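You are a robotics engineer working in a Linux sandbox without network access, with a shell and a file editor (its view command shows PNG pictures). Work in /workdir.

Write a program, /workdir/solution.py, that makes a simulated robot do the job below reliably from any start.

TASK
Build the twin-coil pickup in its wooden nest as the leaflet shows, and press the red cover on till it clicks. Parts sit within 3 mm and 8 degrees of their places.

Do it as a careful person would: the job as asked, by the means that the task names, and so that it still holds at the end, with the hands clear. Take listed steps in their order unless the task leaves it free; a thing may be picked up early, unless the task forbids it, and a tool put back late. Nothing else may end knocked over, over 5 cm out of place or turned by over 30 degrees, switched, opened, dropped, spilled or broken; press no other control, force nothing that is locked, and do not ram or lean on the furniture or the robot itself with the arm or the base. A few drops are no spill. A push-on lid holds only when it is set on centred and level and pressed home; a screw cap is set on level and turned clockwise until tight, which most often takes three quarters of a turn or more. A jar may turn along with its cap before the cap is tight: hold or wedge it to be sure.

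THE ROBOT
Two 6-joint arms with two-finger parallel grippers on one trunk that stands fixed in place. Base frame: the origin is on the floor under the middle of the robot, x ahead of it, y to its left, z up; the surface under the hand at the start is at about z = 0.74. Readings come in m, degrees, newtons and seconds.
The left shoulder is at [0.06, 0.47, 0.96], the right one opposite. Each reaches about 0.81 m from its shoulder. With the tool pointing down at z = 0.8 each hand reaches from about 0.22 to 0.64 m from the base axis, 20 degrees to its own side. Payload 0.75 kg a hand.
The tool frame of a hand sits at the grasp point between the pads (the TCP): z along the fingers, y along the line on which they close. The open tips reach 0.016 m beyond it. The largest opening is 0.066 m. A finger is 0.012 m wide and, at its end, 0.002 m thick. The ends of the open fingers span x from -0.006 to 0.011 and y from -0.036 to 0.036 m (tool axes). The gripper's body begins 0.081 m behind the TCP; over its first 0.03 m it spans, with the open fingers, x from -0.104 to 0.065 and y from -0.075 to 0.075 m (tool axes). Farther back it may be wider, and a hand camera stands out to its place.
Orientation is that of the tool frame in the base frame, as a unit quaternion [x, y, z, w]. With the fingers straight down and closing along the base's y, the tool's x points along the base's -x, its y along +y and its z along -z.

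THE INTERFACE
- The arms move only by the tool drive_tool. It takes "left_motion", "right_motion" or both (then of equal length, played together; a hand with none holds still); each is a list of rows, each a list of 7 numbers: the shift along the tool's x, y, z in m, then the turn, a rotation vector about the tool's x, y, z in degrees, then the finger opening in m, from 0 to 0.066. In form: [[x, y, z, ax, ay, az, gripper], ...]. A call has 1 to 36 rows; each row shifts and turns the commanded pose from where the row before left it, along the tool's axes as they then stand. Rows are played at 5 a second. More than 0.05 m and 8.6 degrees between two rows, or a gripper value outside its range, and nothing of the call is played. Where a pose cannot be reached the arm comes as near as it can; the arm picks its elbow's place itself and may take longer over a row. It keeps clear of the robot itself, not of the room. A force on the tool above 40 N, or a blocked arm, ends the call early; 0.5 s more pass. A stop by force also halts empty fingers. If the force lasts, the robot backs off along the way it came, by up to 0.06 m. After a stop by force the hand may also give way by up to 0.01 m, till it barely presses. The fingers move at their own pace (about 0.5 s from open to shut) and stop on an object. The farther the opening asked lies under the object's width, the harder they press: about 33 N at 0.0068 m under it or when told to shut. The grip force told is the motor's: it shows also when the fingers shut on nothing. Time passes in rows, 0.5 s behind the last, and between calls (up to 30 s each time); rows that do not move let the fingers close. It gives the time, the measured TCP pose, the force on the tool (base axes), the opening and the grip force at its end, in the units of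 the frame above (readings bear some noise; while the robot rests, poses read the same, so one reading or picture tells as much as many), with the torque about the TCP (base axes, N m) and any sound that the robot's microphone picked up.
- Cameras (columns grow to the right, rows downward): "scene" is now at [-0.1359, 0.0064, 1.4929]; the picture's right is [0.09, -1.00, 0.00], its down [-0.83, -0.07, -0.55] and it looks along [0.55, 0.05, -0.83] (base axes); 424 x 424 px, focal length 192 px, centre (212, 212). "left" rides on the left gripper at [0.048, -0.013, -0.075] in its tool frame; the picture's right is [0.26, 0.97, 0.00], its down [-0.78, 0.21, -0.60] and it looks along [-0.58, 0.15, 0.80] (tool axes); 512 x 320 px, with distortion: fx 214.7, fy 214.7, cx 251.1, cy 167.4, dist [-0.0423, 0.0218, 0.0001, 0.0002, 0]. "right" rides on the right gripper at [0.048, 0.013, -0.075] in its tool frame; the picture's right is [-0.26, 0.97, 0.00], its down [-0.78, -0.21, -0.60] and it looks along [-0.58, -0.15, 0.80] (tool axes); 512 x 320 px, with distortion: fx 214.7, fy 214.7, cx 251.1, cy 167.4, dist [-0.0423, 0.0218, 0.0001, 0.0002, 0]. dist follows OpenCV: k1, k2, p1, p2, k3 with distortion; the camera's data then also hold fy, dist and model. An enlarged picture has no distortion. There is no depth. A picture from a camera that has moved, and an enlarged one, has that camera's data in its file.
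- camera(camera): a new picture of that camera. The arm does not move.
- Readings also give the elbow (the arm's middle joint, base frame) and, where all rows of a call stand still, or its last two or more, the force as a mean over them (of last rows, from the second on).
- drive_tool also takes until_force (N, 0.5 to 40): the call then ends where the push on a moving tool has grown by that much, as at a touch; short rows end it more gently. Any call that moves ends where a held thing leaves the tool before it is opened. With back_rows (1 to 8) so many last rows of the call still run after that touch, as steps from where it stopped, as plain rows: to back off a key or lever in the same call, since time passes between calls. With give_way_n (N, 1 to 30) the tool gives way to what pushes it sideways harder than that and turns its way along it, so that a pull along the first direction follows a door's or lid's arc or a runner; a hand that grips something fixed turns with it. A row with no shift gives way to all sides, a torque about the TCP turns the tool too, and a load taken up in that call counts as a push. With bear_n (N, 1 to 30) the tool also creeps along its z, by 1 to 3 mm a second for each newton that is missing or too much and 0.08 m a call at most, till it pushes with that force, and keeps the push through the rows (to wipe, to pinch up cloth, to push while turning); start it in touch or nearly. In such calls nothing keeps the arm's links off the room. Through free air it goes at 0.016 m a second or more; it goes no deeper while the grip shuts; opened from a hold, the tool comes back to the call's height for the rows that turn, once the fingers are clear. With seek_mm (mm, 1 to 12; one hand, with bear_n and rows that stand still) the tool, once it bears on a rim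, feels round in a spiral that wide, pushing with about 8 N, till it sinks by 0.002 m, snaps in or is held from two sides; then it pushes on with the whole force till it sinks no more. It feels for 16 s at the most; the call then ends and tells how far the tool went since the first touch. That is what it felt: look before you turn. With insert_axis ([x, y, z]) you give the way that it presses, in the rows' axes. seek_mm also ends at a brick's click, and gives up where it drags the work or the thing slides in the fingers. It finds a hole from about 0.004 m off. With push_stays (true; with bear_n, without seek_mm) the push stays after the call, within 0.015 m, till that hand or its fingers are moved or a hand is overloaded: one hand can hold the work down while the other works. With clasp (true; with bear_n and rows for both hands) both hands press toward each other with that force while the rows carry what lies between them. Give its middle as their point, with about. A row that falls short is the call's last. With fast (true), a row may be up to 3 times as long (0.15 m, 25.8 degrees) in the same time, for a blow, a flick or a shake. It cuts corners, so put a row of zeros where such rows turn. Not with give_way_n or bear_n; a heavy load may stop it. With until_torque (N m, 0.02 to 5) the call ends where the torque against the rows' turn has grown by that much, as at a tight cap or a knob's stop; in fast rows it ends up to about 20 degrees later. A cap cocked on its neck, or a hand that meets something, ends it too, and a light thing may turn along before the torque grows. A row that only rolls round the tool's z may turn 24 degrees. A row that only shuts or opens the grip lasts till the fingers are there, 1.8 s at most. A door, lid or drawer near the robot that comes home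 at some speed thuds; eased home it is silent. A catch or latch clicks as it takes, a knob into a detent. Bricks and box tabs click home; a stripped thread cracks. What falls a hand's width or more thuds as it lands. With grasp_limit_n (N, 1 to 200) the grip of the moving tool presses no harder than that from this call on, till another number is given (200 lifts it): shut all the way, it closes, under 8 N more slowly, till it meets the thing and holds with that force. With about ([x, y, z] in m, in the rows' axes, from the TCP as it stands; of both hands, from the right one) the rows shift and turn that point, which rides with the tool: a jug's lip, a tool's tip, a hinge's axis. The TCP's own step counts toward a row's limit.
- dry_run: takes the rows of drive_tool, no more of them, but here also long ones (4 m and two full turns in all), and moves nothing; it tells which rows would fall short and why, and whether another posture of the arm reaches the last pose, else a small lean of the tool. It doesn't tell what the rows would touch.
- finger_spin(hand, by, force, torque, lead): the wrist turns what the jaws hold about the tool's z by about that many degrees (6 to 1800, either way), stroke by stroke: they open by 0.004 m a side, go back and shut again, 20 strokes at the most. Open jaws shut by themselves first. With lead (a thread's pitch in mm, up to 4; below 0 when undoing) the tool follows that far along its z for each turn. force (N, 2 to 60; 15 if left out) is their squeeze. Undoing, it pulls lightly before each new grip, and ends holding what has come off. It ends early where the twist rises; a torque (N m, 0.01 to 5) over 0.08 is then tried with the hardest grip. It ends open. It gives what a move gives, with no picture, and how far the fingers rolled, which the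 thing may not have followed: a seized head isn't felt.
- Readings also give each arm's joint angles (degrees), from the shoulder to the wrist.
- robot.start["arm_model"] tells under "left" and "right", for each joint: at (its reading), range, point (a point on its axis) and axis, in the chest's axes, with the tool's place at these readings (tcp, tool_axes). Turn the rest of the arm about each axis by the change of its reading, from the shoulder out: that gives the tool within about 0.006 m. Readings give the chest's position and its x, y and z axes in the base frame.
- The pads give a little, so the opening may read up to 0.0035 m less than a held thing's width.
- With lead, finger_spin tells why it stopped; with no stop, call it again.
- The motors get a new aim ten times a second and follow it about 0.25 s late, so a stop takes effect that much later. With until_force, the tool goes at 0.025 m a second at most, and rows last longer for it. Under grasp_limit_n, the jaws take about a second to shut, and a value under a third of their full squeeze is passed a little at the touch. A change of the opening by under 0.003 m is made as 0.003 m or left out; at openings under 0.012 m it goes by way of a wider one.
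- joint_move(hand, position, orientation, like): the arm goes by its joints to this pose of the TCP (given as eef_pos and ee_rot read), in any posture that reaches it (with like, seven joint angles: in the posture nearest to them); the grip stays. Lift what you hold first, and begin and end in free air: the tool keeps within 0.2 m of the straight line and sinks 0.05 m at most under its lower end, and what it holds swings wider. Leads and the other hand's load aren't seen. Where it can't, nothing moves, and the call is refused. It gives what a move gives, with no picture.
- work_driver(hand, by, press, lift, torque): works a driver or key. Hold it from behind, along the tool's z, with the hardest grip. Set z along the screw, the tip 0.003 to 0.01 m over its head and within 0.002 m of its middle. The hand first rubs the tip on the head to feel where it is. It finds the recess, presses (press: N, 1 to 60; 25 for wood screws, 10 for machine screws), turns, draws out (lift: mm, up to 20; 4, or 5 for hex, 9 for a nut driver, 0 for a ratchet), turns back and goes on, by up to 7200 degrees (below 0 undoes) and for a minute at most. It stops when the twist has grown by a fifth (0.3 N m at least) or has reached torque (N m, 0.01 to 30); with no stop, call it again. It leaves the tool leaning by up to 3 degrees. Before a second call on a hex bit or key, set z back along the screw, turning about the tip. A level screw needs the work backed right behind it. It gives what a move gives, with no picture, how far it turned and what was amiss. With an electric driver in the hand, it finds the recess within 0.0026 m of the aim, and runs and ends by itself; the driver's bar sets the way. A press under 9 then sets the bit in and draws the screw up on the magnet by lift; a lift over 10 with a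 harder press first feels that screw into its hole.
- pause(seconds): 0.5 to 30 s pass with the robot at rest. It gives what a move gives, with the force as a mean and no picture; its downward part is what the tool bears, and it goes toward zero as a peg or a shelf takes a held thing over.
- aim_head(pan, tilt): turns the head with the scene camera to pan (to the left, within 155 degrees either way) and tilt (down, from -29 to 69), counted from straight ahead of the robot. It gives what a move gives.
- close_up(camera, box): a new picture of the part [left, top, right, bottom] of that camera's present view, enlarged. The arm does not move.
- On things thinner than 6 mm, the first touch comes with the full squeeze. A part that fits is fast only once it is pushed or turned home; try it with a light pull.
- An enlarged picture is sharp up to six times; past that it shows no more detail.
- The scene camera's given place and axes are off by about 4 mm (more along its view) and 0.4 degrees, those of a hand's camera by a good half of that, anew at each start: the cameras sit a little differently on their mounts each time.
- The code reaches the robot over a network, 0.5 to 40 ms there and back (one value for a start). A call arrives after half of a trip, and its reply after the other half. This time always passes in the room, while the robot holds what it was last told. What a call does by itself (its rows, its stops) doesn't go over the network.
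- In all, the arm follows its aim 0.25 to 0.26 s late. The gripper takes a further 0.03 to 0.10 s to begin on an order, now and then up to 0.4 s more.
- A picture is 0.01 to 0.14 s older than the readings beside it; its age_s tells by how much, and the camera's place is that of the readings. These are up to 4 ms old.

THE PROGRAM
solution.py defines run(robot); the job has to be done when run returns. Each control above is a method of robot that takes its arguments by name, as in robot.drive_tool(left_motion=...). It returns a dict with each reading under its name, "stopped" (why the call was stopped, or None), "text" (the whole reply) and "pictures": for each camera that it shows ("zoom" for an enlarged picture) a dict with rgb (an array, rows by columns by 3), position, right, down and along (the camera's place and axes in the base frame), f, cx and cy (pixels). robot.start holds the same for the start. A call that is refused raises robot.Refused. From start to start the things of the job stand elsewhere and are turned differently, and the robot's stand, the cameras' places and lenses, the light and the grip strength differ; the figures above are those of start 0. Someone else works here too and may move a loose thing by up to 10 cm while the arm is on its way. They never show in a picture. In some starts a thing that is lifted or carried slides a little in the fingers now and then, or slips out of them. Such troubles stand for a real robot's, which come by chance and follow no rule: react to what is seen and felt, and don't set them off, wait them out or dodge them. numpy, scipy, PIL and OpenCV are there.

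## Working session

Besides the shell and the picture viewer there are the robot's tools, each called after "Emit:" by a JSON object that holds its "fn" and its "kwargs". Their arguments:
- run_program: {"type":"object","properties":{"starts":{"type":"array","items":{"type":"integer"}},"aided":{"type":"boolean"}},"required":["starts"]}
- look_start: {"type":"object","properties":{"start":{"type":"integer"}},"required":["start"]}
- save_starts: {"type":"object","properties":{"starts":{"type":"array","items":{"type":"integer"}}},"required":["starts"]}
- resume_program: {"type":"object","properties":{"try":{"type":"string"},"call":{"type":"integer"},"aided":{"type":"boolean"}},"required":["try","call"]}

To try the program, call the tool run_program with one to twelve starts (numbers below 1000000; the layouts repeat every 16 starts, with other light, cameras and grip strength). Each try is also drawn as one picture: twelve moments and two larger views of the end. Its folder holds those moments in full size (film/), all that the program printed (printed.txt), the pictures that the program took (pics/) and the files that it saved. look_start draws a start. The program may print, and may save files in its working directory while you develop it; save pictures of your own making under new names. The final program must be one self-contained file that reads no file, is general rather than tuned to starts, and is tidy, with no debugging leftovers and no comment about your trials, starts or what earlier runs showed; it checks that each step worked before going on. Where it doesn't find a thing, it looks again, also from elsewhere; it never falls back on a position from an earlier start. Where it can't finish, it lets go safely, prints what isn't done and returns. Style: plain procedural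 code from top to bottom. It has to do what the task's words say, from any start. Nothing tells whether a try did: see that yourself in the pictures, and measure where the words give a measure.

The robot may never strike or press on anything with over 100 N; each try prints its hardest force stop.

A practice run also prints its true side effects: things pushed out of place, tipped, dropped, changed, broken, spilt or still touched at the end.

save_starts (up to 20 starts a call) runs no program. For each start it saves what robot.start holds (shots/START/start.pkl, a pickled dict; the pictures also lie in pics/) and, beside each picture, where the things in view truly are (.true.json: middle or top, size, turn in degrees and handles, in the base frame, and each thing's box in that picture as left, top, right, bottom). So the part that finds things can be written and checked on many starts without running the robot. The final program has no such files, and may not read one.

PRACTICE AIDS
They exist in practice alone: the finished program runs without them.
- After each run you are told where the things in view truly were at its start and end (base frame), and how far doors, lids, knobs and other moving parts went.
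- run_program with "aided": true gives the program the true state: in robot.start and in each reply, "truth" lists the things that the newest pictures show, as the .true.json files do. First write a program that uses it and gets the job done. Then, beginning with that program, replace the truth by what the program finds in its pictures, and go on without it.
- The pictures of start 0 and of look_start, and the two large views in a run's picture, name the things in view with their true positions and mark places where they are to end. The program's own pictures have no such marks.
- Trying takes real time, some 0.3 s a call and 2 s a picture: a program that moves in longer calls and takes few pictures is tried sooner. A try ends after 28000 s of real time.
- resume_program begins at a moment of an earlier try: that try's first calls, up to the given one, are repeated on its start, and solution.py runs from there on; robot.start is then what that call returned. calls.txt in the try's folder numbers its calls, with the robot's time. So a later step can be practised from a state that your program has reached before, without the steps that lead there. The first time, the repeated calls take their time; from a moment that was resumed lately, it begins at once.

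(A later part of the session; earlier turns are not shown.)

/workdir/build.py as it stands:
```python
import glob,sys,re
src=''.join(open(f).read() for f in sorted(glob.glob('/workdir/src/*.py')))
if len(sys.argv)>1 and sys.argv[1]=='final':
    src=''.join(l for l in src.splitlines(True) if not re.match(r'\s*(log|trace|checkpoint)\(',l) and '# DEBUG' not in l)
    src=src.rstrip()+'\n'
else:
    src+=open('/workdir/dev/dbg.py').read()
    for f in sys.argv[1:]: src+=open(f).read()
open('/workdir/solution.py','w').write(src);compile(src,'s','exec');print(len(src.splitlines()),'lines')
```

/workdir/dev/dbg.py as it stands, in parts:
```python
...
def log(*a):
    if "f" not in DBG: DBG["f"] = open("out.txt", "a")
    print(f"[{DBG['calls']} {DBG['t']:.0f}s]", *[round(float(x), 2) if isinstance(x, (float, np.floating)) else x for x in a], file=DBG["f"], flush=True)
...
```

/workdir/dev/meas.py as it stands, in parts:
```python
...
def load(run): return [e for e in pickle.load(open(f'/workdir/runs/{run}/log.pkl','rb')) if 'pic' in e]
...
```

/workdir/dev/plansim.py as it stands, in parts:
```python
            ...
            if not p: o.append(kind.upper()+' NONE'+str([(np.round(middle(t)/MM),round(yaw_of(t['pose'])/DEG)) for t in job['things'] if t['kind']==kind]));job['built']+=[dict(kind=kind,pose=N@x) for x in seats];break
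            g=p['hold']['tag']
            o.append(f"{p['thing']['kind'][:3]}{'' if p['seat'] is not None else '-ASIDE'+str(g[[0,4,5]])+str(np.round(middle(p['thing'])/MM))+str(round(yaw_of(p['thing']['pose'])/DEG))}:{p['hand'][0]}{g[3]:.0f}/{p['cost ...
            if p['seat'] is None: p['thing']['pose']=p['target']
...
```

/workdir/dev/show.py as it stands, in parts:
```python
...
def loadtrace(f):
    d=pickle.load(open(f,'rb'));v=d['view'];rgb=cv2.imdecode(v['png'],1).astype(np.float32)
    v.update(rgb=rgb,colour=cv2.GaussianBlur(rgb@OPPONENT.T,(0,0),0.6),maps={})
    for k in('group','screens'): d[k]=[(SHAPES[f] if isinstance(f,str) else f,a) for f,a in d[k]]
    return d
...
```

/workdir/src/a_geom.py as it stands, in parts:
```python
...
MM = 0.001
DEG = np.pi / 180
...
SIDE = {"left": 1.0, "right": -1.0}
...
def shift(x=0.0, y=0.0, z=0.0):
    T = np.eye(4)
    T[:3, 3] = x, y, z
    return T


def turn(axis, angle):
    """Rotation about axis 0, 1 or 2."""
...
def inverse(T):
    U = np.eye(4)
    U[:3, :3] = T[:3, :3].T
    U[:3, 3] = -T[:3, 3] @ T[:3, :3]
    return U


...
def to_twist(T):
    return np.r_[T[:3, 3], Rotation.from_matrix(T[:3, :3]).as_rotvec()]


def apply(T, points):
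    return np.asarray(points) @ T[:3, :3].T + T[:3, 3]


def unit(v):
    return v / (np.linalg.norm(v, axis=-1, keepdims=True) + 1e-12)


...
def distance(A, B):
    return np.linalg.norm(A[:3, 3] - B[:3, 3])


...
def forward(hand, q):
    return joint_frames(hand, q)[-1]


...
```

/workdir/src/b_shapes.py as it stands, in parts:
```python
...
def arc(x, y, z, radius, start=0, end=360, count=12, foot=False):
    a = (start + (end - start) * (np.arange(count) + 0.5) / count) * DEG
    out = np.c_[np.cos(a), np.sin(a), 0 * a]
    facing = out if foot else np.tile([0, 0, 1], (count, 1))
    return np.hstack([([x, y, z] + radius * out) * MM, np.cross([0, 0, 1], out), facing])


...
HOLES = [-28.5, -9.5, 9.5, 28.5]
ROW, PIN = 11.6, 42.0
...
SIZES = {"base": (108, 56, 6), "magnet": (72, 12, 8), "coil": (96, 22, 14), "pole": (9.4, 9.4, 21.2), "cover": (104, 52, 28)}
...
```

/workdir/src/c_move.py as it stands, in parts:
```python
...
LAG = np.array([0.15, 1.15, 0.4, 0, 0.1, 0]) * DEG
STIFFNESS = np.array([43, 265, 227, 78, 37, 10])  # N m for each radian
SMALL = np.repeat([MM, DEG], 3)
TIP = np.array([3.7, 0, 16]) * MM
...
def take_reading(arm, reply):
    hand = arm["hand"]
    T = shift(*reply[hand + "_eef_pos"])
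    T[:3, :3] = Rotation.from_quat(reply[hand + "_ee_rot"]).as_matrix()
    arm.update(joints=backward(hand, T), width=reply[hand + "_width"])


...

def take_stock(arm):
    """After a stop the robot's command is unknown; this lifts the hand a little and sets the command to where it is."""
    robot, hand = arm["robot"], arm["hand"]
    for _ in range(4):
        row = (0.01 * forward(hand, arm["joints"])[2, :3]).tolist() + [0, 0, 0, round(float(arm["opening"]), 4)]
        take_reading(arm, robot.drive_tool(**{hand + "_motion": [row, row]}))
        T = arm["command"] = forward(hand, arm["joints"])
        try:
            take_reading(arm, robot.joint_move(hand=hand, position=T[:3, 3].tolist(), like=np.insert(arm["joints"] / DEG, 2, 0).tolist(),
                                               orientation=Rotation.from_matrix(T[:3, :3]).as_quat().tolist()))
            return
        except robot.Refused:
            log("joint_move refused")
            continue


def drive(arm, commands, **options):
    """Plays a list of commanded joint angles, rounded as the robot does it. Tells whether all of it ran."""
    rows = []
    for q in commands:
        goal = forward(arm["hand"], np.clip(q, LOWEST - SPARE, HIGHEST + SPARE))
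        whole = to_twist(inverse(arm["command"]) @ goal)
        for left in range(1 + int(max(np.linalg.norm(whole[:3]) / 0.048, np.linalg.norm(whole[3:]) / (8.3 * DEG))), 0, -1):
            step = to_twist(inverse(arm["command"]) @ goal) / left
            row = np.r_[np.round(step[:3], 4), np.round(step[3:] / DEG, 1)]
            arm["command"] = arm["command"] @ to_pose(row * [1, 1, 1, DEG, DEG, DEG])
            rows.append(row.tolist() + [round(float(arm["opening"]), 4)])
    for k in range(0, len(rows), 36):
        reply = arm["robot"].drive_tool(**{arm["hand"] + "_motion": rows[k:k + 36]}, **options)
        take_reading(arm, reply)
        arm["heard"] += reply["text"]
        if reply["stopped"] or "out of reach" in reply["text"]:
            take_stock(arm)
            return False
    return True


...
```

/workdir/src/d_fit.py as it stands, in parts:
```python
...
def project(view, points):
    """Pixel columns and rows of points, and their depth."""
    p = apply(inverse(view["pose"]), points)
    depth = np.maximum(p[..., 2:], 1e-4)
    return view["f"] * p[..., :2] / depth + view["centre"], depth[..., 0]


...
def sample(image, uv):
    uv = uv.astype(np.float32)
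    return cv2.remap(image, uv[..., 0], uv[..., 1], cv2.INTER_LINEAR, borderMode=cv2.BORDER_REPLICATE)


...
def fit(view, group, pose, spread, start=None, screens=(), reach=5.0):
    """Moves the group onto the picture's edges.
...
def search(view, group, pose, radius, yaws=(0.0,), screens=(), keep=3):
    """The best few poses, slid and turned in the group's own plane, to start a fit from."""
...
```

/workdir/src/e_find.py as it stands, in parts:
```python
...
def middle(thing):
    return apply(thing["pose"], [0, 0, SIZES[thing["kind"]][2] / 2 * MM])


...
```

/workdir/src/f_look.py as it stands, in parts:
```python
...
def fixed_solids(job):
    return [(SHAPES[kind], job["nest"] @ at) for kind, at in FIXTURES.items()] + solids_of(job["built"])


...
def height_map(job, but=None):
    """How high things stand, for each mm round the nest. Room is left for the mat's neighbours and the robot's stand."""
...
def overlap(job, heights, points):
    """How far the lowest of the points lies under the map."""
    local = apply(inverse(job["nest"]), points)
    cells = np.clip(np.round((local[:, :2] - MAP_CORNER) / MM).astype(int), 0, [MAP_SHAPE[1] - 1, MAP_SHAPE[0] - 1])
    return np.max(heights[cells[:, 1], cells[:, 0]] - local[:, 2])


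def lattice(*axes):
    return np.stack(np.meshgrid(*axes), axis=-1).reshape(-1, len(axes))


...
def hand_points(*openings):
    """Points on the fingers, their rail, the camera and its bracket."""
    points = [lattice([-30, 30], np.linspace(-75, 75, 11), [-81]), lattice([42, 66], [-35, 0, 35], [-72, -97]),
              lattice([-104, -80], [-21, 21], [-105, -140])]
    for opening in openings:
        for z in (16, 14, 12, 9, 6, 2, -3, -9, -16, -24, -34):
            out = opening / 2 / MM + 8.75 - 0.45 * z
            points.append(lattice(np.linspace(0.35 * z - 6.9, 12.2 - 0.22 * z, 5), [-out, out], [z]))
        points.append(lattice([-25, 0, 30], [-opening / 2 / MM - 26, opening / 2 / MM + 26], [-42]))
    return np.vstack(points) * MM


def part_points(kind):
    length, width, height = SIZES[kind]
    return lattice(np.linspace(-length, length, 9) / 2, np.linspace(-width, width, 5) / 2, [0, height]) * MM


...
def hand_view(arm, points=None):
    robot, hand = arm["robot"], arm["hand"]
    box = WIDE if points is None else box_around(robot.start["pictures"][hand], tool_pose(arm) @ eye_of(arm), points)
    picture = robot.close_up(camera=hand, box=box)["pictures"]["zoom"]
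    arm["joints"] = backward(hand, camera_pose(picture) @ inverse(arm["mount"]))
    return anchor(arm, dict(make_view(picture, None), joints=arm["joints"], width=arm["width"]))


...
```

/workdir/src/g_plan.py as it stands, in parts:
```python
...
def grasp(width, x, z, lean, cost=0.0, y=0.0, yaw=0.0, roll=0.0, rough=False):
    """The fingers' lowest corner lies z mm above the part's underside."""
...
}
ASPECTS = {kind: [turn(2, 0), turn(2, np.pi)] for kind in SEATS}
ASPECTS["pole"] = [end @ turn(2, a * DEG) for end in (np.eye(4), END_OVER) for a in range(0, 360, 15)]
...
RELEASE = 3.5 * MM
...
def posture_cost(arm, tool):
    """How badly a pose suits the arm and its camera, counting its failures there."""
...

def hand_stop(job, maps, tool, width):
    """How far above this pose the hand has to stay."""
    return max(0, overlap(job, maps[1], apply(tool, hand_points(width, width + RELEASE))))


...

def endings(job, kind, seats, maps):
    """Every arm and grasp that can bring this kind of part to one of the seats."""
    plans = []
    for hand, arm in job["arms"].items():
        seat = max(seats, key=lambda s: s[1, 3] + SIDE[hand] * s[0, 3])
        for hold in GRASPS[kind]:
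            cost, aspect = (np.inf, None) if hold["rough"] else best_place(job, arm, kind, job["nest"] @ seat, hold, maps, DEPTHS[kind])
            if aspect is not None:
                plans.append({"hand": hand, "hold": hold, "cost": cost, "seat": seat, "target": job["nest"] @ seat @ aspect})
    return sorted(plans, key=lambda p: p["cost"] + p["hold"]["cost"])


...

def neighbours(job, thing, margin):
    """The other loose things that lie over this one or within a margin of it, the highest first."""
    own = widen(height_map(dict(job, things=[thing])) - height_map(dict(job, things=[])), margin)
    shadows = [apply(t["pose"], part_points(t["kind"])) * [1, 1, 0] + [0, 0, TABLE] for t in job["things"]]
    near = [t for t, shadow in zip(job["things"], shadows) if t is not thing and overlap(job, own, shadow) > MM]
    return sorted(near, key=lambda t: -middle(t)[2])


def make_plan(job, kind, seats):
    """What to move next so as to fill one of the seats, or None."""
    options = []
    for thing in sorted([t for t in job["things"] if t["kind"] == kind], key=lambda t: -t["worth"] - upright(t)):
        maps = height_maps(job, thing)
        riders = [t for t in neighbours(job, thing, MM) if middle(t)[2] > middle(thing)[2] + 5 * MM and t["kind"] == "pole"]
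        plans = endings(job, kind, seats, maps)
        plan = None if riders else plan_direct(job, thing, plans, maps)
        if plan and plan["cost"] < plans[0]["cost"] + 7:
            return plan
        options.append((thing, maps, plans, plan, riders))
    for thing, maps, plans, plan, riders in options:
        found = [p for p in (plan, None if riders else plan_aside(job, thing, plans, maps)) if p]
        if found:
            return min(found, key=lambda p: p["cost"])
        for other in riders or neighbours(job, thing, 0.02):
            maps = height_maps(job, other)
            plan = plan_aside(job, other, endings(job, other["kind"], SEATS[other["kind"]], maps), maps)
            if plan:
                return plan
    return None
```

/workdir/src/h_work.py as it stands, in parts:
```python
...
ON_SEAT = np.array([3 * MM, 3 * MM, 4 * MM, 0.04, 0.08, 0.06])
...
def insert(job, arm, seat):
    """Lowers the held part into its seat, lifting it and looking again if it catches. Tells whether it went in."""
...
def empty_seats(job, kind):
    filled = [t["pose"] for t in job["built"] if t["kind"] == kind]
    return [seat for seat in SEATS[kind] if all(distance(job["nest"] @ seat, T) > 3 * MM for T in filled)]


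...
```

```bash
cd /workdir && python3 - <<'E'
import re
p='src/c_move.py';s=open(p).read()
s=s.replace("[43, 265, 227, 78, 37, 10]","[43, 195, 227, 78, 37, 10]")
a=s.index("def take_stock");b=s.index("def drive(")
s=s[:a]+'''def take_stock(arm):
    """After a row that fell short the robot's command is unknown; this sets it to where the hand is."""
    robot, T = arm["robot"], arm["command"]
    try:
        take_reading(arm, robot.joint_move(hand=arm["hand"], position=T[:3, 3].tolist(),
                                           orientation=Rotation.from_matrix(T[:3, :3]).as_quat().tolist(),
                                           like=np.insert(arm["joints"] / DEG, 2, 0).tolist()))
    except robot.Refused:
        log("joint_move refused")
        pass


'''+s[b:]
s=s.replace('''            take_stock(arm)
            return False
    return True
''','''            arm["command"] = forward(arm["hand"], arm["joints"])
            if "commanded pose is now the measured one" not in reply["text"]:
                take_stock(arm)
            return False
    return True
''')
open(p,'w').write(s)
E
cat runs/0*/out.txt runs/0*/printed.txt 2>/dev/null| grep -i "out of reach" | sed -E 's/[0-9]+(\.[0-9]+)?/N/g' | cut -c1-500 | sort | uniq -c | sort -rn | head -5; grep -n -A42 "PLAN pole \[498" runs/022_start0/out.txt | cut -c1-150 | head -80; cat dev/show.py
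```

```text
     12 [N Ns] REPLY drive_tool None ["left hand out of reach, approached as far as the arm can: row N (row N: the arm would meet the robot's body; short by N m and N degrees)"]
      4 [N Ns] REPLY drive_tool None ['right hand out of reach, approached as far as the arm can: row N (row N: the arm is stretched; short by N m and N degrees)', "right joints allow a turn about the tool's z of: [N, -N]"]
      2 [N Ns] REPLY drive_tool None ['right hand out of reach, approached as far as the arm can: row N (row N: joint N at its end (N is at the shoulder); short by N m and N degrees)', "right joints allow a turn about the tool's z of: [N, -N]"]
      2 [N Ns] REPLY drive_tool None ["right hand out of reach, approached as far as the arm can: row N (row N: the arm would meet the robot's body; short by N m and N degrees)", "right joints allow a turn about the tool's z of: [N, N]"]
      1 right hand out of reach, approached as far as the arm can: row N (row N: joint N at its end (N is at the shoulder); short by N m and N degrees)
278:[328 538s] PLAN pole [498.  51. 751.] right [ 9.  0.  0. 40.  0.  0.] cost 1.75 [-28.5 -11.6]
279-[331 552s] check pole 0.88 [-0.53 -0.32  0.   -0.   -0.01  0.  ]
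280-[332 552s]    step [ -1.1  -2.5 -16.3  -0.4   0.3   0.2] lead 5.91
281-[333 553s]    step [ -1.6  -2.3 -15.3  -0.2   0.5   0.2] lead 8.79
282-[334 554s]    step [-1.8 -0.5 -9.9  0.4  0.5  0.1] lead 7.37
283-[335 555s]    step [-1.9 -0.9 -9.1  0.2  0.6  0.2] lead 10.5
284-[336 556s]    step [-0.3 -1.7 -9.  -0.1  0.5 -0.4] lead 13.93
285-[336 556s] grip 9.01 width 23.5 [-0.28 -1.68 -9.01] [-0.28 -1.68 -9.01 -0.06  0.52 -0.41]
286-[337 557s] CHECKPOINT
287:[337 557s] PLAN pole [498.  51. 751.] right [ 9.  0.  0. 45.  0.  0.] cost 2.37 [-28.5 -11.6]
288-[339 560s] check pole 0.94 [ 0.    0.3   0.04  0.01 -0.02  0.  ]
289-[340 561s]    step [ -1.4  -0.4 -24.7  -0.    0.4   0. ] lead 5.81
290-[341 562s]    step [ -1.4  -0.5 -22.6   0.    0.3   0.1] lead 7.74
291-[342 563s]    step [ -1.5  -0.5 -22.3   0.    0.3   0.1] lead 11.48
292-[343 564s]    step [ -2.2  -0.9 -23.3  -0.4   0.2   0.2] lead 16.34
293-[343 564s] grip 23.33 width 18.4 [ -2.17  -0.91 -23.33] [ -2.17  -0.91 -23.33  -0.45   0.22   0.24]
294-[344 564s] CHECKPOINT
295:[344 564s] PLAN pole [498.  51. 751.] right [ 9.  0.  0. 35.  0.  0.] cost 3.48 [-28.5 -11.6]
296-[346 568s] check pole 0.95 [-0.32 -0.04 -0.01  0.01 -0.    0.  ]
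297-[347 569s]    step [ -0.6  -1.4 -20.1  -0.2  -0.   -0.1] lead 5.09
298-[348 570s]    step [ -0.6  -1.8 -16.7  -0.2  -0.   -0.2] lead 5.67
299-[349 571s]    step [ -2.5  -1.  -13.8   0.1   0.5   0.3] lead 6.72
300-[350 572s]    step [ 0.3 -0.2 -8.2  0.4 -0.3 -0.1] lead 5.14
301-[351 573s]    step [-0.5 -1.  -7.8  0.2  0.1  0.2] lead 7.92
302-[352 574s]    step [-1.  -1.7 -5.9 -0.1  0.3  0.1] lead 9.09
303-[353 575s]    step [-1.1  0.6 -1.2  0.5  0.3  0.2] lead 6.81
304-[354 576s]    step [-0.2 -0.  -1.1  0.5  0.2 -0. ] lead 8.3
305-[355 577s]    step [0.5 0.  2.  0.5 0.  0.1] lead 6.7
306-[356 578s] grip -1.97 width 7.8 [0.52 0.05 1.97] [ 1.08 -0.05  1.99  0.59  0.01 -0.18]
307-[359 589s] held 0.86 [-1.7  -0.02 -0.62  0.91  0.99  0.  ]
308-[359 589s] seat coil 0.91 [ 1.24  0.71  0.07 -0.01  0.01 -0.51]
309-[360 590s]    step [ -1.4   0.2 -15.8   0.3   0.8  -0.2] lead 7.58
310-[361 590s]    step [ -1.8  -0.5 -13.7   0.    0.9  -0.2] lead 9.38
311-[362 592s]    step [ 0.1  0.8 -7.5  0.3  0.3 -0. ] lead 7.26
312-[363 592s]    step [-0.1  0.8 -7.4  0.5  0.5 -0.1] lead 10.03
313-[364 593s]    step [-1.3 -0.2 -3.3 -0.1  0.7  0.1] lead 8.86
314-[365 594s]    step [-1.2 -0.2 -2.5 -0.1  0.7  0.1] lead 10.47
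315-[366 595s]    step [-1.3 -0.2 -0.6  0.   0.3 -0.2] lead 10.88
316-[366 595s] insert pole 0 short 6.34 stop 5.76 width 7.8
317-[371 600s] seat coil 0.97 [ 0.44  1.48  0.16 -0.04  0.   -0.31]
318-[371 600s] after pole 0.99 [ 0.16 -0.13 -0.97  0.17  1.4   0.18]
319-[371 600s] SEATED pole -0.86 [ 0.16 -0.13 -0.97  0.17  1.4   0.18]
320-[371 600s] CHECKPOINT
321-[371 600s] PLAN pole [419.  23. 751.] right [ 9.  0.  0. 30.  0.  0.] cost 0.14 [ -9.5 -11.6]
322-[374 609s] check pole 0.93 [-0.64 -0.43 -0.12 -0.02 -0.01  0.  ]
323-[375 610s]    step [ -0.4  -0.9 -15.3   0.1   0.1   0. ] lead 4.91
324-[376 611s]    step [ -0.9  -1.3 -12.2  -0.    0.1  -0.1] lead 5.69
325-[377 612s]    step [ -2.   -2.  -10.8  -0.3   0.5  -0.1] lead 8.24
326-[378 613s]    step [-0.6  0.  -4.5  0.4 -0.1  0.3] lead 5.95
327-[379 614s]    step [-0.9  0.3 -3.   0.5 -0.1  0.4] lead 6.95
328-[380 615s]    step [ 0.7  0.2 -0.2  0.3 -0.2 -0.4] lead 6.59
329-[381 616s] grip 0.16 width 7.8 [ 0.66  0.24 -0.16] [ 0.33  0.2  -0.03  0.41 -0.15 -0.41]
330-[384 625s] held 0.92 [-0.57 -0.15 -0.28  0.55 -0.28 -0.01]
331-[384 625s] seat coil 0.91 [ 0.1   1.38  0.26 -0.02 -0.   -0.07]
332-[385 626s]    step [ -1.4  -0.5 -18.6   0.4  -0.4  -0.3] lead 8.69
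333-[386 627s]    step [ -1.2   0.3 -13.9   0.4  -0.4   0. ] lead 7.91
334-[387 628s]    step [ -1.6  -0.6 -11.6   0.3  -0.3   0.2] lead 9.57
335-[388 629s]    step [-0.7  0.1 -8.5  0.5 -0.4  0.1] lead 10.4
336-[389 630s]    step [-0.9  0.5 -4.4  0.7 -0.5 -0.1] lead 9.76
337-[390 631s]    step [-0.9  0.3 -2.7  0.6 -0.5 -0.1] lead 10.53
exec(open('/workdir/dev/off.py').read())
def loadtrace(f):
    d=pickle.load(open(f,'rb'));v=d['view'];rgb=cv2.imdecode(v['png'],1).astype(np.float32)
    v.update(rgb=rgb,colour=cv2.GaussianBlur(rgb@OPPONENT.T,(0,0),0.6),maps={})
    for k in('group','screens'): d[k]=[(SHAPES[f] if isinstance(f,str) else f,a) for f,a in d[k]]
    return d
def panel(f,s=1,d=None,dots=True):
    d=d or loadtrace(f);v=d['view']
    im=cv2.resize(v['rgb'][:,:,::-1].astype(np.uint8),None,fx=s,fy=s,interpolation=cv2.INTER_AREA if s<1 else cv2.INTER_CUBIC)
    if d['group'] and dots: draw(v,d['group'],d['pose'],im,screens=d['screens'],s=s)
    cv2.putText(im,f.split('/')[-3].split('start')[-1]+':'+f.split('/')[-1][:-4]+f" {d['share']:.2f}",(2,12),0,.45,(255,0,255));return im
def sheet(ims,cols,out='/tmp/m.png'):
    H,W=max(i.shape[0] for i in ims),max(i.shape[1] for i in ims)
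    ims=[cv2.copyMakeBorder(i,0,H-i.shape[0],0,W-i.shape[1],0) for i in ims];ims+=[ims[0]*0]*(-len(ims)%cols)
    cv2.imwrite(out,np.vstack([np.hstack(ims[k:k+cols]) for k in range(0,len(ims),cols)]))
if __name__=='__main__' and sys.argv[0].endswith('show.py'):
    # show.py run scale cols patterns...
    fs=sorted(f for p in sys.argv[4:] for f in glob.glob(f'/workdir/runs/{sys.argv[1]}/dbg/'+(f'{int(p):03d}_*' if p.isdigit() else f'*{p}*')))
    sheet([panel(f,float(sys.argv[2])) for f in fs],int(sys.argv[3]))
```

```bash
cd /workdir && sed -n 48,85p src/c_move.py && python3 build.py && python3 dev/show.py 022_start0 1 3 _331_ _339_ _346_
```

```text
    """How far the joint that is nearest to its limit can still go."""
    return min(np.min(joints - LOWEST), np.min(HIGHEST - joints))


def take_stock(arm):
    """After a row that fell short the robot's command is unknown; this sets it to where the hand is."""
    robot, T = arm["robot"], arm["command"]
    try:
        take_reading(arm, robot.joint_move(hand=arm["hand"], position=T[:3, 3].tolist(),
                                           orientation=Rotation.from_matrix(T[:3, :3]).as_quat().tolist(),
                                           like=np.insert(arm["joints"] / DEG, 2, 0).tolist()))
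    except robot.Refused:
        log("joint_move refused")
        pass


def drive(arm, commands, **options):
    """Plays a list of commanded joint angles, rounded as the robot does it. Tells whether all of it ran."""
    rows = []
    for q in commands:
        goal = forward(arm["hand"], np.clip(q, LOWEST - SPARE, HIGHEST + SPARE))
        whole = to_twist(inverse(arm["command"]) @ goal)
        for left in range(1 + int(max(np.linalg.norm(whole[:3]) / 0.048, np.linalg.norm(whole[3:]) / (8.3 * DEG))), 0, -1):
            step = to_twist(inverse(arm["command"]) @ goal) / left
            row = np.r_[np.round(step[:3], 4), np.round(step[3:] / DEG, 1)]
            arm["command"] = arm["command"] @ to_pose(row * [1, 1, 1, DEG, DEG, DEG])
            rows.append(row.tolist() + [round(float(arm["opening"]), 4)])
    for k in range(0, len(rows), 36):
        reply = arm["robot"].drive_tool(**{arm["hand"] + "_motion": rows[k:k + 36]}, **options)
        take_reading(arm, reply)
        arm["heard"] += reply["text"]
        if reply["stopped"] or "out of reach" in reply["text"]:
            arm["command"] = forward(arm["hand"], arm["joints"])
            if "commanded pose is now the measured one" not in reply["text"]:
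                take_stock(arm)
            return False
    return True

1551 lines
```

View /tmp/m.png

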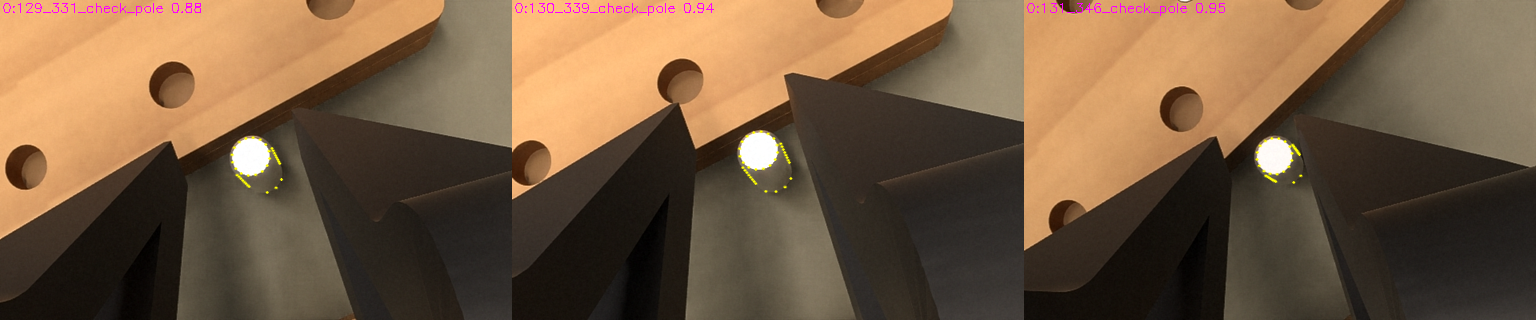

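```bash
cd /workdir && cat dev/off.py | head -30 && cat > /tmp/t.py <<'E'
import sys
exec(open('/workdir/dev/show.py').read())
job=pickle.load(open('/workdir/runs/022_start0/ck/328.pkl','rb'))
H=height_map(job)
print([(t['kind'],np.round(middle(t)/MM)) for t in job['things']])
for n,drop in (('129',11),('130',5.5),('131',25)):
    d=loadtrace(glob.glob(f'/workdir/runs/022_start0/dbg/{n}_*')[0]);v=d['view']
    T=shift(z=-drop*MM)@v['tool'];P=hand_points(v['width']);W=apply(T,P)
    o=np.array([overlap(job,H,w[None]) for w in W])
    print(n,'tip',apply(T,TIP)/MM,'z',T[:3,2],'x',T[:3,0])
    far=np.where(P[:,2]<-0.04)[0]
    for k in far[np.argsort(-o[far])[:4]]: print('   ',P[k]/MM,W[k]/MM,o[k]/MM)
E
python3 /tmp/t.py
```

```text
import pickle,sys,json,glob,time
for f in sorted(glob.glob('/workdir/src/*.py')): exec(compile(open(f).read(),f,'exec'))
np.set_printoptions(precision=2,suppress=True,linewidth=190)
OPP=np.array([[.33,.34,.33],[1,-1,0],[-.5,-.5,1]],np.float32)
def mkview(p):
    C=np.eye(4);C[:3,:3]=Rotation.from_matrix(np.c_[p['right'],p['down'],p['along']]).as_matrix();C[:3,3]=p['position']
    return dict(rgb=p['rgb'],colour=cv2.GaussianBlur(p['rgb'].astype(np.float32)@OPP.T,(0,0),0.6),f=p['f'],centre=np.array([p['cx'],p['cy']])-0.5,pose=C,fingers=np.zeros((0,6,4)))
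def loadpic(f):
    p=json.load(open(f+'.json'));p['rgb']=cv2.imread(f+'.png')[:,:,::-1].copy();return p
def draw(view,group,pose,im=None,col=(0,255,255),screens=(),s=2):
    if im is None: im=cv2.resize(view['rgb'][:,:,::-1],None,fx=s,fy=s,interpolation=cv2.INTER_CUBIC)
    e=visible_edges(view,group,pose,screens)
    for u in project(view,apply(pose,e[:,:3]))[0]: cv2.circle(im,tuple(np.round(((u+.5)*s-.5)*8).astype(int).tolist()),6,col,-1,cv2.LINE_AA,3)
    return im
def ldir(s): return f'/workdir/runs/004_start{s}' if 1<=s<=8 else f'/workdir/runs/005_start{s}'
def kindof(t): return next((k for k in ['base','magnet','coil','pole','cover'] if k in t['name']),None)
def ltruth(s):
    T={}
    for L in json.load(open(ldir(s)+'/truth.json')):
        for t in L: T[tuple(t['centre'])]=t
    return [t for t in T.values() if kindof(t)]
def scatter(sets,w=260,h=240,title=''):
    im=np.full((h,w,3),255,np.uint8);A=np.vstack([np.c_[x,y] for x,y in sets]);lo,hi=A.min(0),A.max(0)+1e-9
    f=lambda p:(int(10+(p[0]-lo[0])/(hi[0]-lo[0])*(w-20)),int(h-10-(p[1]-lo[1])/(hi[1]-lo[1])*(h-30)))
    cv2.line(im,f((0,lo[1])),f((0,hi[1])),(200,200,200));cv2.line(im,f((lo[0],0)),f((hi[0],0)),(200,200,200))
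    for (x,y),c in zip(sets,[(255,0,0),(0,0,255),(0,150,0),(0,0,0)]):
        for p in zip(x,y): cv2.circle(im,f(p),2,c,-1)
    cv2.putText(im,f'{title} x {lo[0]:.2f}..{hi[0]:.2f} y {lo[1]:.2f}..{hi[1]:.2f}',(2,12),0,.38,(0,0,0));return im
def jac(h,q):
    frames = joint_frames(h,q)Traceback (most recent call last):
  File "/tmp/t.py", line 3, in <module>
    job=pickle.load(open('/workdir/runs/022_start0/ck/328.pkl','rb'))
                    ~~~~^^^^^^^^^^^^^^^^^^^^^^^^^^^^^^^^^^^^^^^^^^^^
FileNotFoundError: [Errno 2] No such file or directory: '/workdir/runs/022_start0/ck/328.pkl'
```

```bash
cd /workdir && ls runs/022_start0 runs/022_start0/ck | head -30 | tr '\n' ' '; ls runs/022_start0/dbg | wc -l; du -sh runs/022_start0/*; ls runs/023_start3/ck
```

```text
runs/022_start0: calls.txt ck dbg film film.png out.txt pics printed.txt solution.py  runs/022_start0/ck: 117.pkl 143.pkl 174.pkl 199.pkl 223.pkl 246.pkl 271.pkl 302.pkl 327.pkl 337.pkl 344.pkl 371.pkl 397.pkl 420.pkl 423.pkl 44.pkl 68.pkl 93.pkl 157
12K	runs/022_start0/calls.txt
37M	runs/022_start0/ck
35M	runs/022_start0/dbg
2.0M	runs/022_start0/film
992K	runs/022_start0/film.png
32K	runs/022_start0/out.txt
21M	runs/022_start0/pics
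0	runs/022_start0/printed.txt
76K	runs/022_start0/solution.py
116.pkl
141.pkl
168.pkl
189.pkl
215.pkl
237.pkl
258.pkl
282.pkl
307.pkl
333.pkl
356.pkl
377.pkl
400.pkl
44.pkl
68.pkl
```

```bash
cd /workdir && sed -i 's/328.pkl/327.pkl/' /tmp/t.py && python3 /tmp/t.py; df -h /workdir | tail -1
```

```text
[('cover', array([608., -24., 754.])), ('pole', array([498.,  51., 751.])), ('pole', array([419.,  23., 751.]))]
129 tip [496.9   50.46 759.66] z [ 0.16  0.62 -0.77] x [0.19 0.75 0.64]
    [ -80.   21. -105.] [481.24 -91.84 799.55] -21.548323798036172
    [-104.  -21. -105.] [435.95 -99.09 784.18] -25.475842265240246
    [-30. -15. -81.] [460.04 -30.65 812.88] -28.077208745963866
    [-104.   21. -105.] [ 476.57 -109.74  784.25] -28.24652376460135
130 tip [498.07  50.97 776.64] z [ 0.19  0.69 -0.7 ] x [0.18 0.68 0.71]
    [ -80.   21. -105.] [480.85 -94.38 802.46] -24.462617919301042
    [-104.  -21. -105.] [436.01 -99.89 785.17] -26.471119736553582
    [-104.   21. -105.] [ 476.59 -110.72  785.41] -29.413957279450177
    [-30. -15. -81.] [459.44 -34.59 820.88] -36.08097414399192
131 tip [497.18  50.08 750.5 ] z [ 0.28  0.5  -0.82] x [0.41 0.71 0.57]
    [-25.    33.75 -42.  ] [498.28 -15.96 781.56] -22.861568350107884
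    [ -80.   21. -105.] [446.86 -79.99 801.84] -23.844849209954887
    [-104.   21. -105.] [437.01 -97.04 788.12] -29.422944621883108
    [-30.  30. -81.] [481.96 -37.03 810.71] -32.71190187443895
/dev/vda        252G  4.9G   77G   6% /
```

```bash
cd /workdir && python3 - <<'E'
p='src/f_look.py';s=open(p).read()
s=s.replace('''    points = [lattice([-30, 30], np.linspace(-75, 75, 11), [-81]), lattice([42, 66], [-35, 0, 35], [-72, -97]),
              lattice([-104, -80], [-21, 21], [-105, -140])]
''','''    points = [lattice([-30, 30], np.linspace(-75, 75, 15), [-81]), lattice([42, 66], np.linspace(-35, 35, 7), [-72, -97])]
    points += [lattice([x], np.linspace(-21, 21, 6), [z]) for x, z in [(-112, -116), (-103, -94), (-93, -99), (-82, -104)]]
''')
open(p,'w').write(s)
E
cat > /tmp/t.py <<'E'
import glob,re,numpy as np
np.set_printoptions(precision=1,suppress=True,linewidth=200)
num=lambda s:[float(x) for x in re.findall(r'-?\d+\.?\d*(?:e[-+]\d+)?|inf',s)]
R=[]
for d in sorted(glob.glob('/workdir/runs/02[23]*')):
    for l in open(d+'/out.txt'):
        if '] ' not in l: continue
        b=l.split('] ',1)[1]
        if b.startswith('PLAN'): plan=num(b);hand=b.split('] ')[1][0]
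        if b.startswith('held'): h=num(b)
        if b.startswith('seat'): se=num(b)
        if b.startswith('insert pole'):
            n=num(b);R.append([plan[6]]+h+n[:2])
            if n[1]>9 or n[0]>0: print(d[-7:],l.split()[0],hand,plan[6],np.array(h),np.array(se)[[0,1,2,6]],n)
R=np.array(R);F=R[R[:,8]==0]
print(len(F),'first-try fails',(F[:,9]>9).sum());print(F.mean(0),F.std(0))
E
python3 /tmp/t.py
```

```text
_start0 [287 r 25.0 [ 0.9 -2.4 -0.1  0.   0.8 -0.1  0.1] [ 1.  -0.1  1.7 -0.2] [0.0, 13.27, 3.93, 8.0]
_start0 [297 r 25.0 [ 0.9  0.1 -0.  -0.1  0.3 -1.8 -0. ] [ 1.  -0.1  1.  -0. ] [1.0, 4.53, 3.96, 8.0]
_start1 [186 l 35.0 [ 1.  -1.1  0.2 -0.2  0.4 -0.   0. ] [0.9 0.7 1.  0.1] [0.0, 13.05, 4.92, 8.1]
_start1 [198 l 35.0 [ 1.   0.1 -0.1 -0.1 -0.3 -0.6  0. ] [1.  0.6 1.  0.2] [1.0, 5.35, 4.71, 8.1]
_start1 [290 l 25.0 [ 0.9 -0.6  0.  -0.2 -0.5 -0.3 -0. ] [ 1.   0.8 -0.7  0.3] [0.0, 10.03, 9.47, 8.1]
_start1 [298 l 25.0 [ 0.9  0.   0.  -0.2 -0.1 -0.1 -0. ] [ 1.   1.2 -1.   0.1] [1.0, 8.87, 9.04, 8.1]
_start1 [347 r 55.0 [ 0.7  1.2  0.1 -0.8  0.3 -0.3 -0. ] [ 0.7  1.2 -1.4 -0.2] [0.0, 14.31, 5.41, 8.1]
_start1 [356 r 55.0 [ 0.7 -0.3 -0.1 -0.7 -0.  -0.5 -0. ] [ 0.7 -0.5  0.  -0. ] [1.0, 5.68, 5.09, 8.1]
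_start7 [377 l 55.0 [ 1.  -0.3  0.3 -0.1  0.5  0.  -0. ] [ 0.9 -0.7 -1.2 -0.1] [0.0, 13.09, 4.76, 8.2]
_start7 [386 l 55.0 [ 0.9 -0.1  0.1 -0.3  0.  -0.2 -0. ] [ 0.8 -0.6 -0.8 -0. ] [1.0, 12.49, 4.46, 8.2]
_start7 [400 l 55.0 [ 1.  -0.1  0.  -0.1  0.1 -0.1 -0. ] [ 0.8 -0.8 -1.  -0. ] [2.0, 5.05, 4.45, 8.2]
start14 [184 l 25.0 [ 0.9 -0.2  0.2  0.2 -0.3 -3.8 -0.2] [1.  0.6 1.1 0. ] [0.0, 13.89, 6.25, 8.0]
start14 [195 l 25.0 [ 0.9 -0.7 -0.2  0.1 -0.7  3.5 -0.3] [ 1.  -1.   0.2  0. ] [1.0, 7.5, 6.1, 8.0]
start14 [214 r 25.0 [1.  0.2 0.1 0.2 0.3 0.5 0. ] [ 0.9 -0.3 -1.   0.8] [0.0, 25.26, 24.7, 7.8]
start14 [218 r 25.0 [ 1.   0.  -0.  -0.2  0.1 -0.2 -0. ] [ 0.9 -0.3 -0.8  1. ] [1.0, 22.82, 24.58, 8.0]
start14 [222 r 25.0 [ 0.9 -0.  -0.  -0.1 -0.   0.2  0. ] [ 0.9 -0.2 -0.8  1. ] [2.0, 24.38, 24.46, 8.0]
start14 [226 r 25.0 [ 0.9  0.   0.  -0.1  0.1 -0.1 -0. ] [ 0.9 -0.3 -0.8  1. ] [3.0, 24.04, 24.36, 8.0]
start14 [229 r 25.0 [ 1.  -0.   0.   0.1  0.1  0.  -0. ] [ 0.9 -0.4 -0.8  0.8] [4.0, 24.93, 24.51, 8.0]
start14 [233 r 25.0 [ 0.9 -0.  -0.   0.  -0.1 -0.1 -0. ] [ 0.9 -0.4 -0.9  1. ] [5.0, 23.19, 24.46, 8.0]
start14 [237 r 25.0 [ 1.   0.   0.   0.1  0.1 -0.2 -0. ] [ 0.9 -0.3 -0.7  1. ] [6.0, 22.76, 24.6, 8.0]
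start14 [241 r 25.0 [ 1.   0.   0.   0.   0.2 -0.1 -0. ] [ 0.9 -0.2 -0.9  1. ] [7.0, 22.86, 24.57, 8.0]
start14 [244 r 25.0 [ 0.9  0.9 -0.1 -0.1 -0.2 -5.  -0.1] [ 0.9 -0.5 -0.6  1. ] [8.0, 26.19, 25.75, 8.0]
start14 [269 r 40.0 [ 0.9 -0.6 -0.1 -0.1 -0.8 -0.2 -0. ] [ 0.8 -0.4 -1.2  0.3] [0.0, 25.61, 25.86, 8.0]
start14 [282 r 40.0 [ 1.  -0.  -0.1 -0.1 -0.5  0.  -0.1] [ 0.8 -0.4 -1.   0.4] [1.0, 5.86, 5.11, 8.0]
_start9 [375 l 55.0 [ 0.9  0.5  0.  -0.3 -0.3 -2.1 -0. ] [ 0.9 -0.9  1.1  0.2] [0.0, 13.54, 6.15, 8.0]
_start9 [384 l 55.0 [ 1.  -0.6  0.1 -0.5  0.3  1.6  0. ] [ 0.9 -1.3  1.3  0.2] [1.0, 12.87, 5.47, 8.0]
_start9 [399 l 55.0 [ 1.  -0.1  0.1 -0.3  0.1 -0.2 -0. ] [ 0.9 -1.3  1.2  0.1] [2.0, 5.99, 5.17, 8.0]
81 first-try fails 9
[27.4  0.9 -0.4  0.  -0.3  0.  -0.3  0.   0.   6.4] [11.6  0.   0.7  0.1  0.2  0.5  1.1  0.1  0.   3.8]
```

```bash
cd /workdir && cat > /tmp/t.py <<'E'
import sys
exec(open('/workdir/dev/show.py').read())
real=[];fake=[]
for r in ['022_start0','022_start7','023_start5','023_start13','023_start3']:
    cks=sorted(int(os.path.basename(f)[:-4]) for f in glob.glob(f'/workdir/runs/{r}/ck/*')) if (os:=__import__('os')) else 0
    for f in sorted(glob.glob(f'/workdir/runs/{r}/dbg/*after_pole*')):
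        d=loadtrace(f);v=d['view'];call=int(f.split('/')[-1].split('_')[1])
        job=pickle.load(open(f'/workdir/runs/{r}/ck/{max(c for c in cks if c<call)}.pkl','rb'))
        def br(pose,seat):
            top=sample(v['colour'],project(v,apply(pose,lattice([-2,0,2],[-2,0,2],[21.2])*MM))[0][None])[0,:,0].mean()
            return top
        real.append((d['share'],br(d['pose'],d['prior'])))
        job['built'].append(dict(kind='pole',pose=d['prior']))
        for s in empty_seats(job,'pole'):
            seat=job['nest']@s
            if distance(seat,d['prior'])<0.025:
                group,screens=d['group'],fixed_solids(job);depth=14*MM;slope=14/72
                starts = [seat, seat @ shift(z=depth)] + [seat @ shift(z=depth / 2) @ turn(1, s * slope) for s in (1, -1)]
                pose,share,_=max([fit(v, group, seat, ON_SEAT, T, screens) for start in starts for T in [start] + search(v, group, start, 4 * MM, screens=screens, keep=1)], key=lambda f: f[1])
                fake.append((share,br(pose,seat),*(to_twist(inverse(seat)@pose)/SMALL)[:5]))
print(np.sort(np.array(real),0).T);print(np.array(sorted(fake))[-14:])
E
python3 /tmp/t.py
```

```text
[[  0.85   0.86   0.89   0.89   0.93   0.95   0.98   0.98   0.98   0.98   0.98   0.99   0.99   0.99   0.99   0.99   0.99   0.99   0.99   0.99   0.99   0.99   0.99   0.99   0.99   0.99
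    0.99   0.99   0.99   0.99   0.99   0.99   0.99   0.99   0.99   0.99   1.     1.     1.     1.  ]
 [131.57 209.97 217.88 221.64 231.75 233.03 237.9  239.44 240.06 241.6  242.64 242.67 244.93 245.4  246.88 247.01 247.5  247.61 249.44 249.91 249.92 252.49 252.88 252.99 252.99 253.45
  253.85 254.3  254.36 254.39 254.5  254.52 254.55 254.56 254.56 254.6  254.68 254.68 254.78 254.84]]
[[ 0.77 63.29  0.05  2.22 -2.26 -0.48 -0.85]
 [ 0.77 65.3  -1.77 -0.38 -4.19  0.15 -1.25]
 [ 0.77 85.16  0.95 -1.39 -1.15  0.66  1.79]
 [ 0.77 82.65  0.95 -1.41 -0.99  0.48  2.2 ]
 [ 0.77 76.65  0.05  1.44 -0.87 -0.55 -1.51]
 [ 0.78 91.86  1.4  -1.48 -2.9   0.31  0.4 ]
 [ 0.78 78.05  2.02 -0.07  4.67 -0.57 -6.84]
 [ 0.78 86.04 -1.32  0.66  4.72  1.13  3.93]
 [ 0.78 61.05  1.97  0.15  6.64 -0.43 -7.86]
 [ 0.81 44.43 -0.01  1.33 -0.08 -0.57  4.51]
 [ 0.81 47.58 -0.39  0.6  -1.63 -0.79  2.99]
 [ 0.81 82.52 -1.69 -1.33 -2.26  0.08 -1.19]
 [ 0.81 64.35  0.42  0.89  0.26 -0.92  3.53]
 [ 0.82 69.14  0.48  1.19  3.73 -0.2   0.8 ]]
```

```bash
cd /workdir && python3 - <<'E'
s=open('/tmp/t.py').read()
s=s.replace("            return top\n","""            ring=np.median(sample(v['colour'],project(v,apply(seat,arc(0,0,14,8)[:,:3]))[0][None])[0,:,0])
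            return top/ring
""").replace("print(np.array(sorted(fake))[-14:])","print(np.sort(np.array(fake)[:,1]))").replace("'023_start3']","'023_start3','022_start1','022_start11','023_start9','023_start14','023_start6']")
open('/tmp/t.py','w').write(s)
E
python3 /tmp/t.py | tail -9
```

```text
[[0.85 0.86 0.88 0.88 0.89 0.89 0.89 0.89 0.9  0.92 0.93 0.94 0.94 0.95 0.98 0.98 0.98 0.98 0.98 0.98 0.98 0.98 0.98 0.98 0.98 0.99 0.99 0.99 0.99 0.99 0.99 0.99 0.99 0.99 0.99 0.99 0.99
  0.99 0.99 0.99 0.99 0.99 0.99 0.99 0.99 0.99 0.99 0.99 0.99 0.99 0.99 0.99 0.99 0.99 0.99 0.99 0.99 0.99 0.99 0.99 0.99 0.99 0.99 0.99 1.   1.   1.   1.   1.   1.   1.   1.   1.   1.
  1.   1.   1.   1.   1.   1.  ]
 [1.85 1.86 1.95 2.01 2.02 2.02 2.08 2.12 2.15 2.18 2.18 2.19 2.19 2.24 2.26 2.28 2.37 2.44 2.44 2.45 2.45 2.45 2.45 2.46 2.46 2.46 2.5  2.5  2.5  2.52 2.53 2.55 2.57 2.59 2.6  2.6  2.62
  2.63 2.65 2.66 2.66 2.66 2.68 2.68 2.71 2.73 2.75 2.76 2.78 2.79 2.8  2.83 2.83 2.84 2.85 2.86 2.87 2.91 2.93 2.94 2.96 2.97 3.   3.01 3.02 3.12 3.22 3.22 3.27 3.45 3.45 3.47 3.48 3.48
  3.59 3.65 3.69 3.76 3.81 3.91]]
[0.35 0.37 0.41 0.42 0.42 0.43 0.43 0.45 0.45 0.46 0.47 0.47 0.48 0.49 0.51 0.51 0.52 0.54 0.54 0.55 0.56 0.57 0.58 0.59 0.61 0.62 0.64 0.65 0.65 0.65 0.66 0.66 0.67 0.68 0.68 0.68 0.69
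 0.7  0.71 0.71 0.71 0.71 0.71 0.71 0.71 0.72 0.72 0.73 0.73 0.73 0.73 0.73 0.73 0.74 0.74 0.74 0.74 0.74 0.74 0.74 0.75 0.75 0.75 0.75 0.75 0.76 0.77 0.77 0.78 0.78 0.78 0.79 0.79 0.79
 0.79 0.79 0.8  0.8  0.8  0.8  0.81 0.81 0.81 0.81 0.82 0.82 0.82 0.83 0.83 0.84 0.84 0.85 0.86 0.86 0.86 0.88 0.9  0.93 0.94 0.97]
```

```bash
cd /workdir && python3 - <<'E'
p='src/g_plan.py';s=open(p).read()
a=s.index("def hand_stop");b=s.index("def endings")
s=s[:a]+'''def hand_stop(job, heights, tool, width):
    """How far above this pose the hand has to stay."""
    return max(0, overlap(job, heights, apply(tool, hand_points(width, width + RELEASE))))


def best_place(job, arm, kind, target, hold, maps, depth):
    """The cheapest way to put a part down with this grasp: cost and aspect."""
    costs = [1.5 * posture_cost(arm, target @ aspect @ hold["tool"]) for aspect in ASPECTS[kind]]
    best = (np.inf, None)
    for k in np.argsort(costs):
        tool = target @ ASPECTS[kind][k] @ hold["tool"]
        if costs[k] < best[0] and hand_stop(job, maps[1], tool, hold["width"]) <= 0.45 * depth:
            tight = hand_stop(job, maps[3], tool, hold["width"]) > 0.9 * depth
            best = min(best, (costs[k] + 2 * tight, ASPECTS[kind][k]), key=lambda b: b[0])
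    return best


'''+s[b:]
a=s.index("def neighbours")
s=s[:a]+'''def fingertip_pose(arm, spot):
    """The handiest pose in which the shut fingertips rest on a spot."""
    tools = [shift(*spot) @ touch["tool"] for touch in TOUCHES]
    return min(tools, key=lambda T: posture_cost(arm, T) + 10 * T[2, 2])


def plan_drag(job, thing, maps):
    """A plan that slides a long part over the free mat with a fingertip, toward an arm if it can; or None."""
    kind, pose, plans = thing["kind"], thing["pose"], []
    spots = lattice([HOLES[0], HOLES[-1]], [-ROW, ROW] if kind in ("base", "cover") else [0], [SIZES[kind][2]]) * MM
    for hand, arm in job["arms"].items():
        for spot in apply(pose, spots):
            tool = fingertip_pose(arm, spot)
            body = np.vstack([apply(pose, part_points(kind)), apply(tool, hand_points(0))])
            inward = unit(np.array([0.06, 0.47 * SIDE[hand], spot[2]]) - spot)
            for swing in np.arange(-150, 181, 30) * DEG:
                way = apply(turn(2, swing), 0.045 * inward)
                if all(overlap(job, maps[0], body + part * way) < 2 * MM for part in (0.3, 0.6, 0.9, 1.2)):
                    pushing = way @ (spot - middle(thing)) < 0
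                    plans.append({"hand": hand, "thing": thing, "tool": tool, "way": way,
                                  "cost": posture_cost(arm, tool) + 3 * abs(swing) + 3 * pushing})
    return min([p for p in plans if np.isfinite(p["cost"])], key=lambda p: p["cost"], default=None)


'''+s[a:]
s=s.replace('''            if plan:
                return plan
    return None
''','''            if plan:
                return plan
    drags = (plan_drag(job, thing, maps) for thing, maps, *_ in options if kind != "pole")
    return next(filter(None, drags), None)
''')
s=s.replace('''ASPECTS = {kind''','''TOUCHES = [grasp(0, 0, 0, lean, yaw=yaw) for lean, yaw in lattice(range(-55, 50, 5), range(0, 360, 15))]
ASPECTS = {kind''')
open(p,'w').write(s)

p='src/f_look.py';s=open(p).read()
s=s.replace('''    picture = robot.close_up(camera=hand, box=box)["pictures"]["zoom"]
''','''    reply = robot.close_up(camera=hand, box=box)
    picture = reply["pictures"]["zoom"]
    arm["heard"] += reply["text"]
''')
open(p,'w').write(s)
p='dev/plansim.py';s=open(p).read()
s=s.replace("            g=p['hold']['tag']\n","""            if 'way' in p: o.append(f"ASIDE-DRAG {p['hand']} {p['way']/MM} {p['tool'][:3,2]} {p['tool'][:3,0]} /{p['cost']:.0f}");p['thing']['pose']=shift(*p['way'])@p['thing']['pose'];continue
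            g=p['hold']['tag']
""")
open(p,'w').write(s)
E
python3 dev/plansim.py 6 0 14
```

```text
6 3s mag-ASIDE[12. 13. -6.][ 681. -247.  744.]146:r35/8 pol-ASIDE[9. 0. 0.][513. -20. 758.]90:r25/5 mag-ASIDE[12.  0.  0.][496. -27. 744.]-172:r35/7 pol:l45/4 ASIDE-DRAG right [-39.16 -22.17   0.  ] [ 0.62  0.17 -0.77] [0.74 0.2  0.64] /0 cov-ASIDE[ 52. -13.   6.][ 636. -121.  754.]-88:r43/11
0 2s pol:r35/4 cov-ASIDE[ 52. -13.  18.][619. -21. 754.]-91:r35/13
14 2s cov-ASIDE[ 52.   0. -12.][590.  -2. 754.]95:l43/12
```

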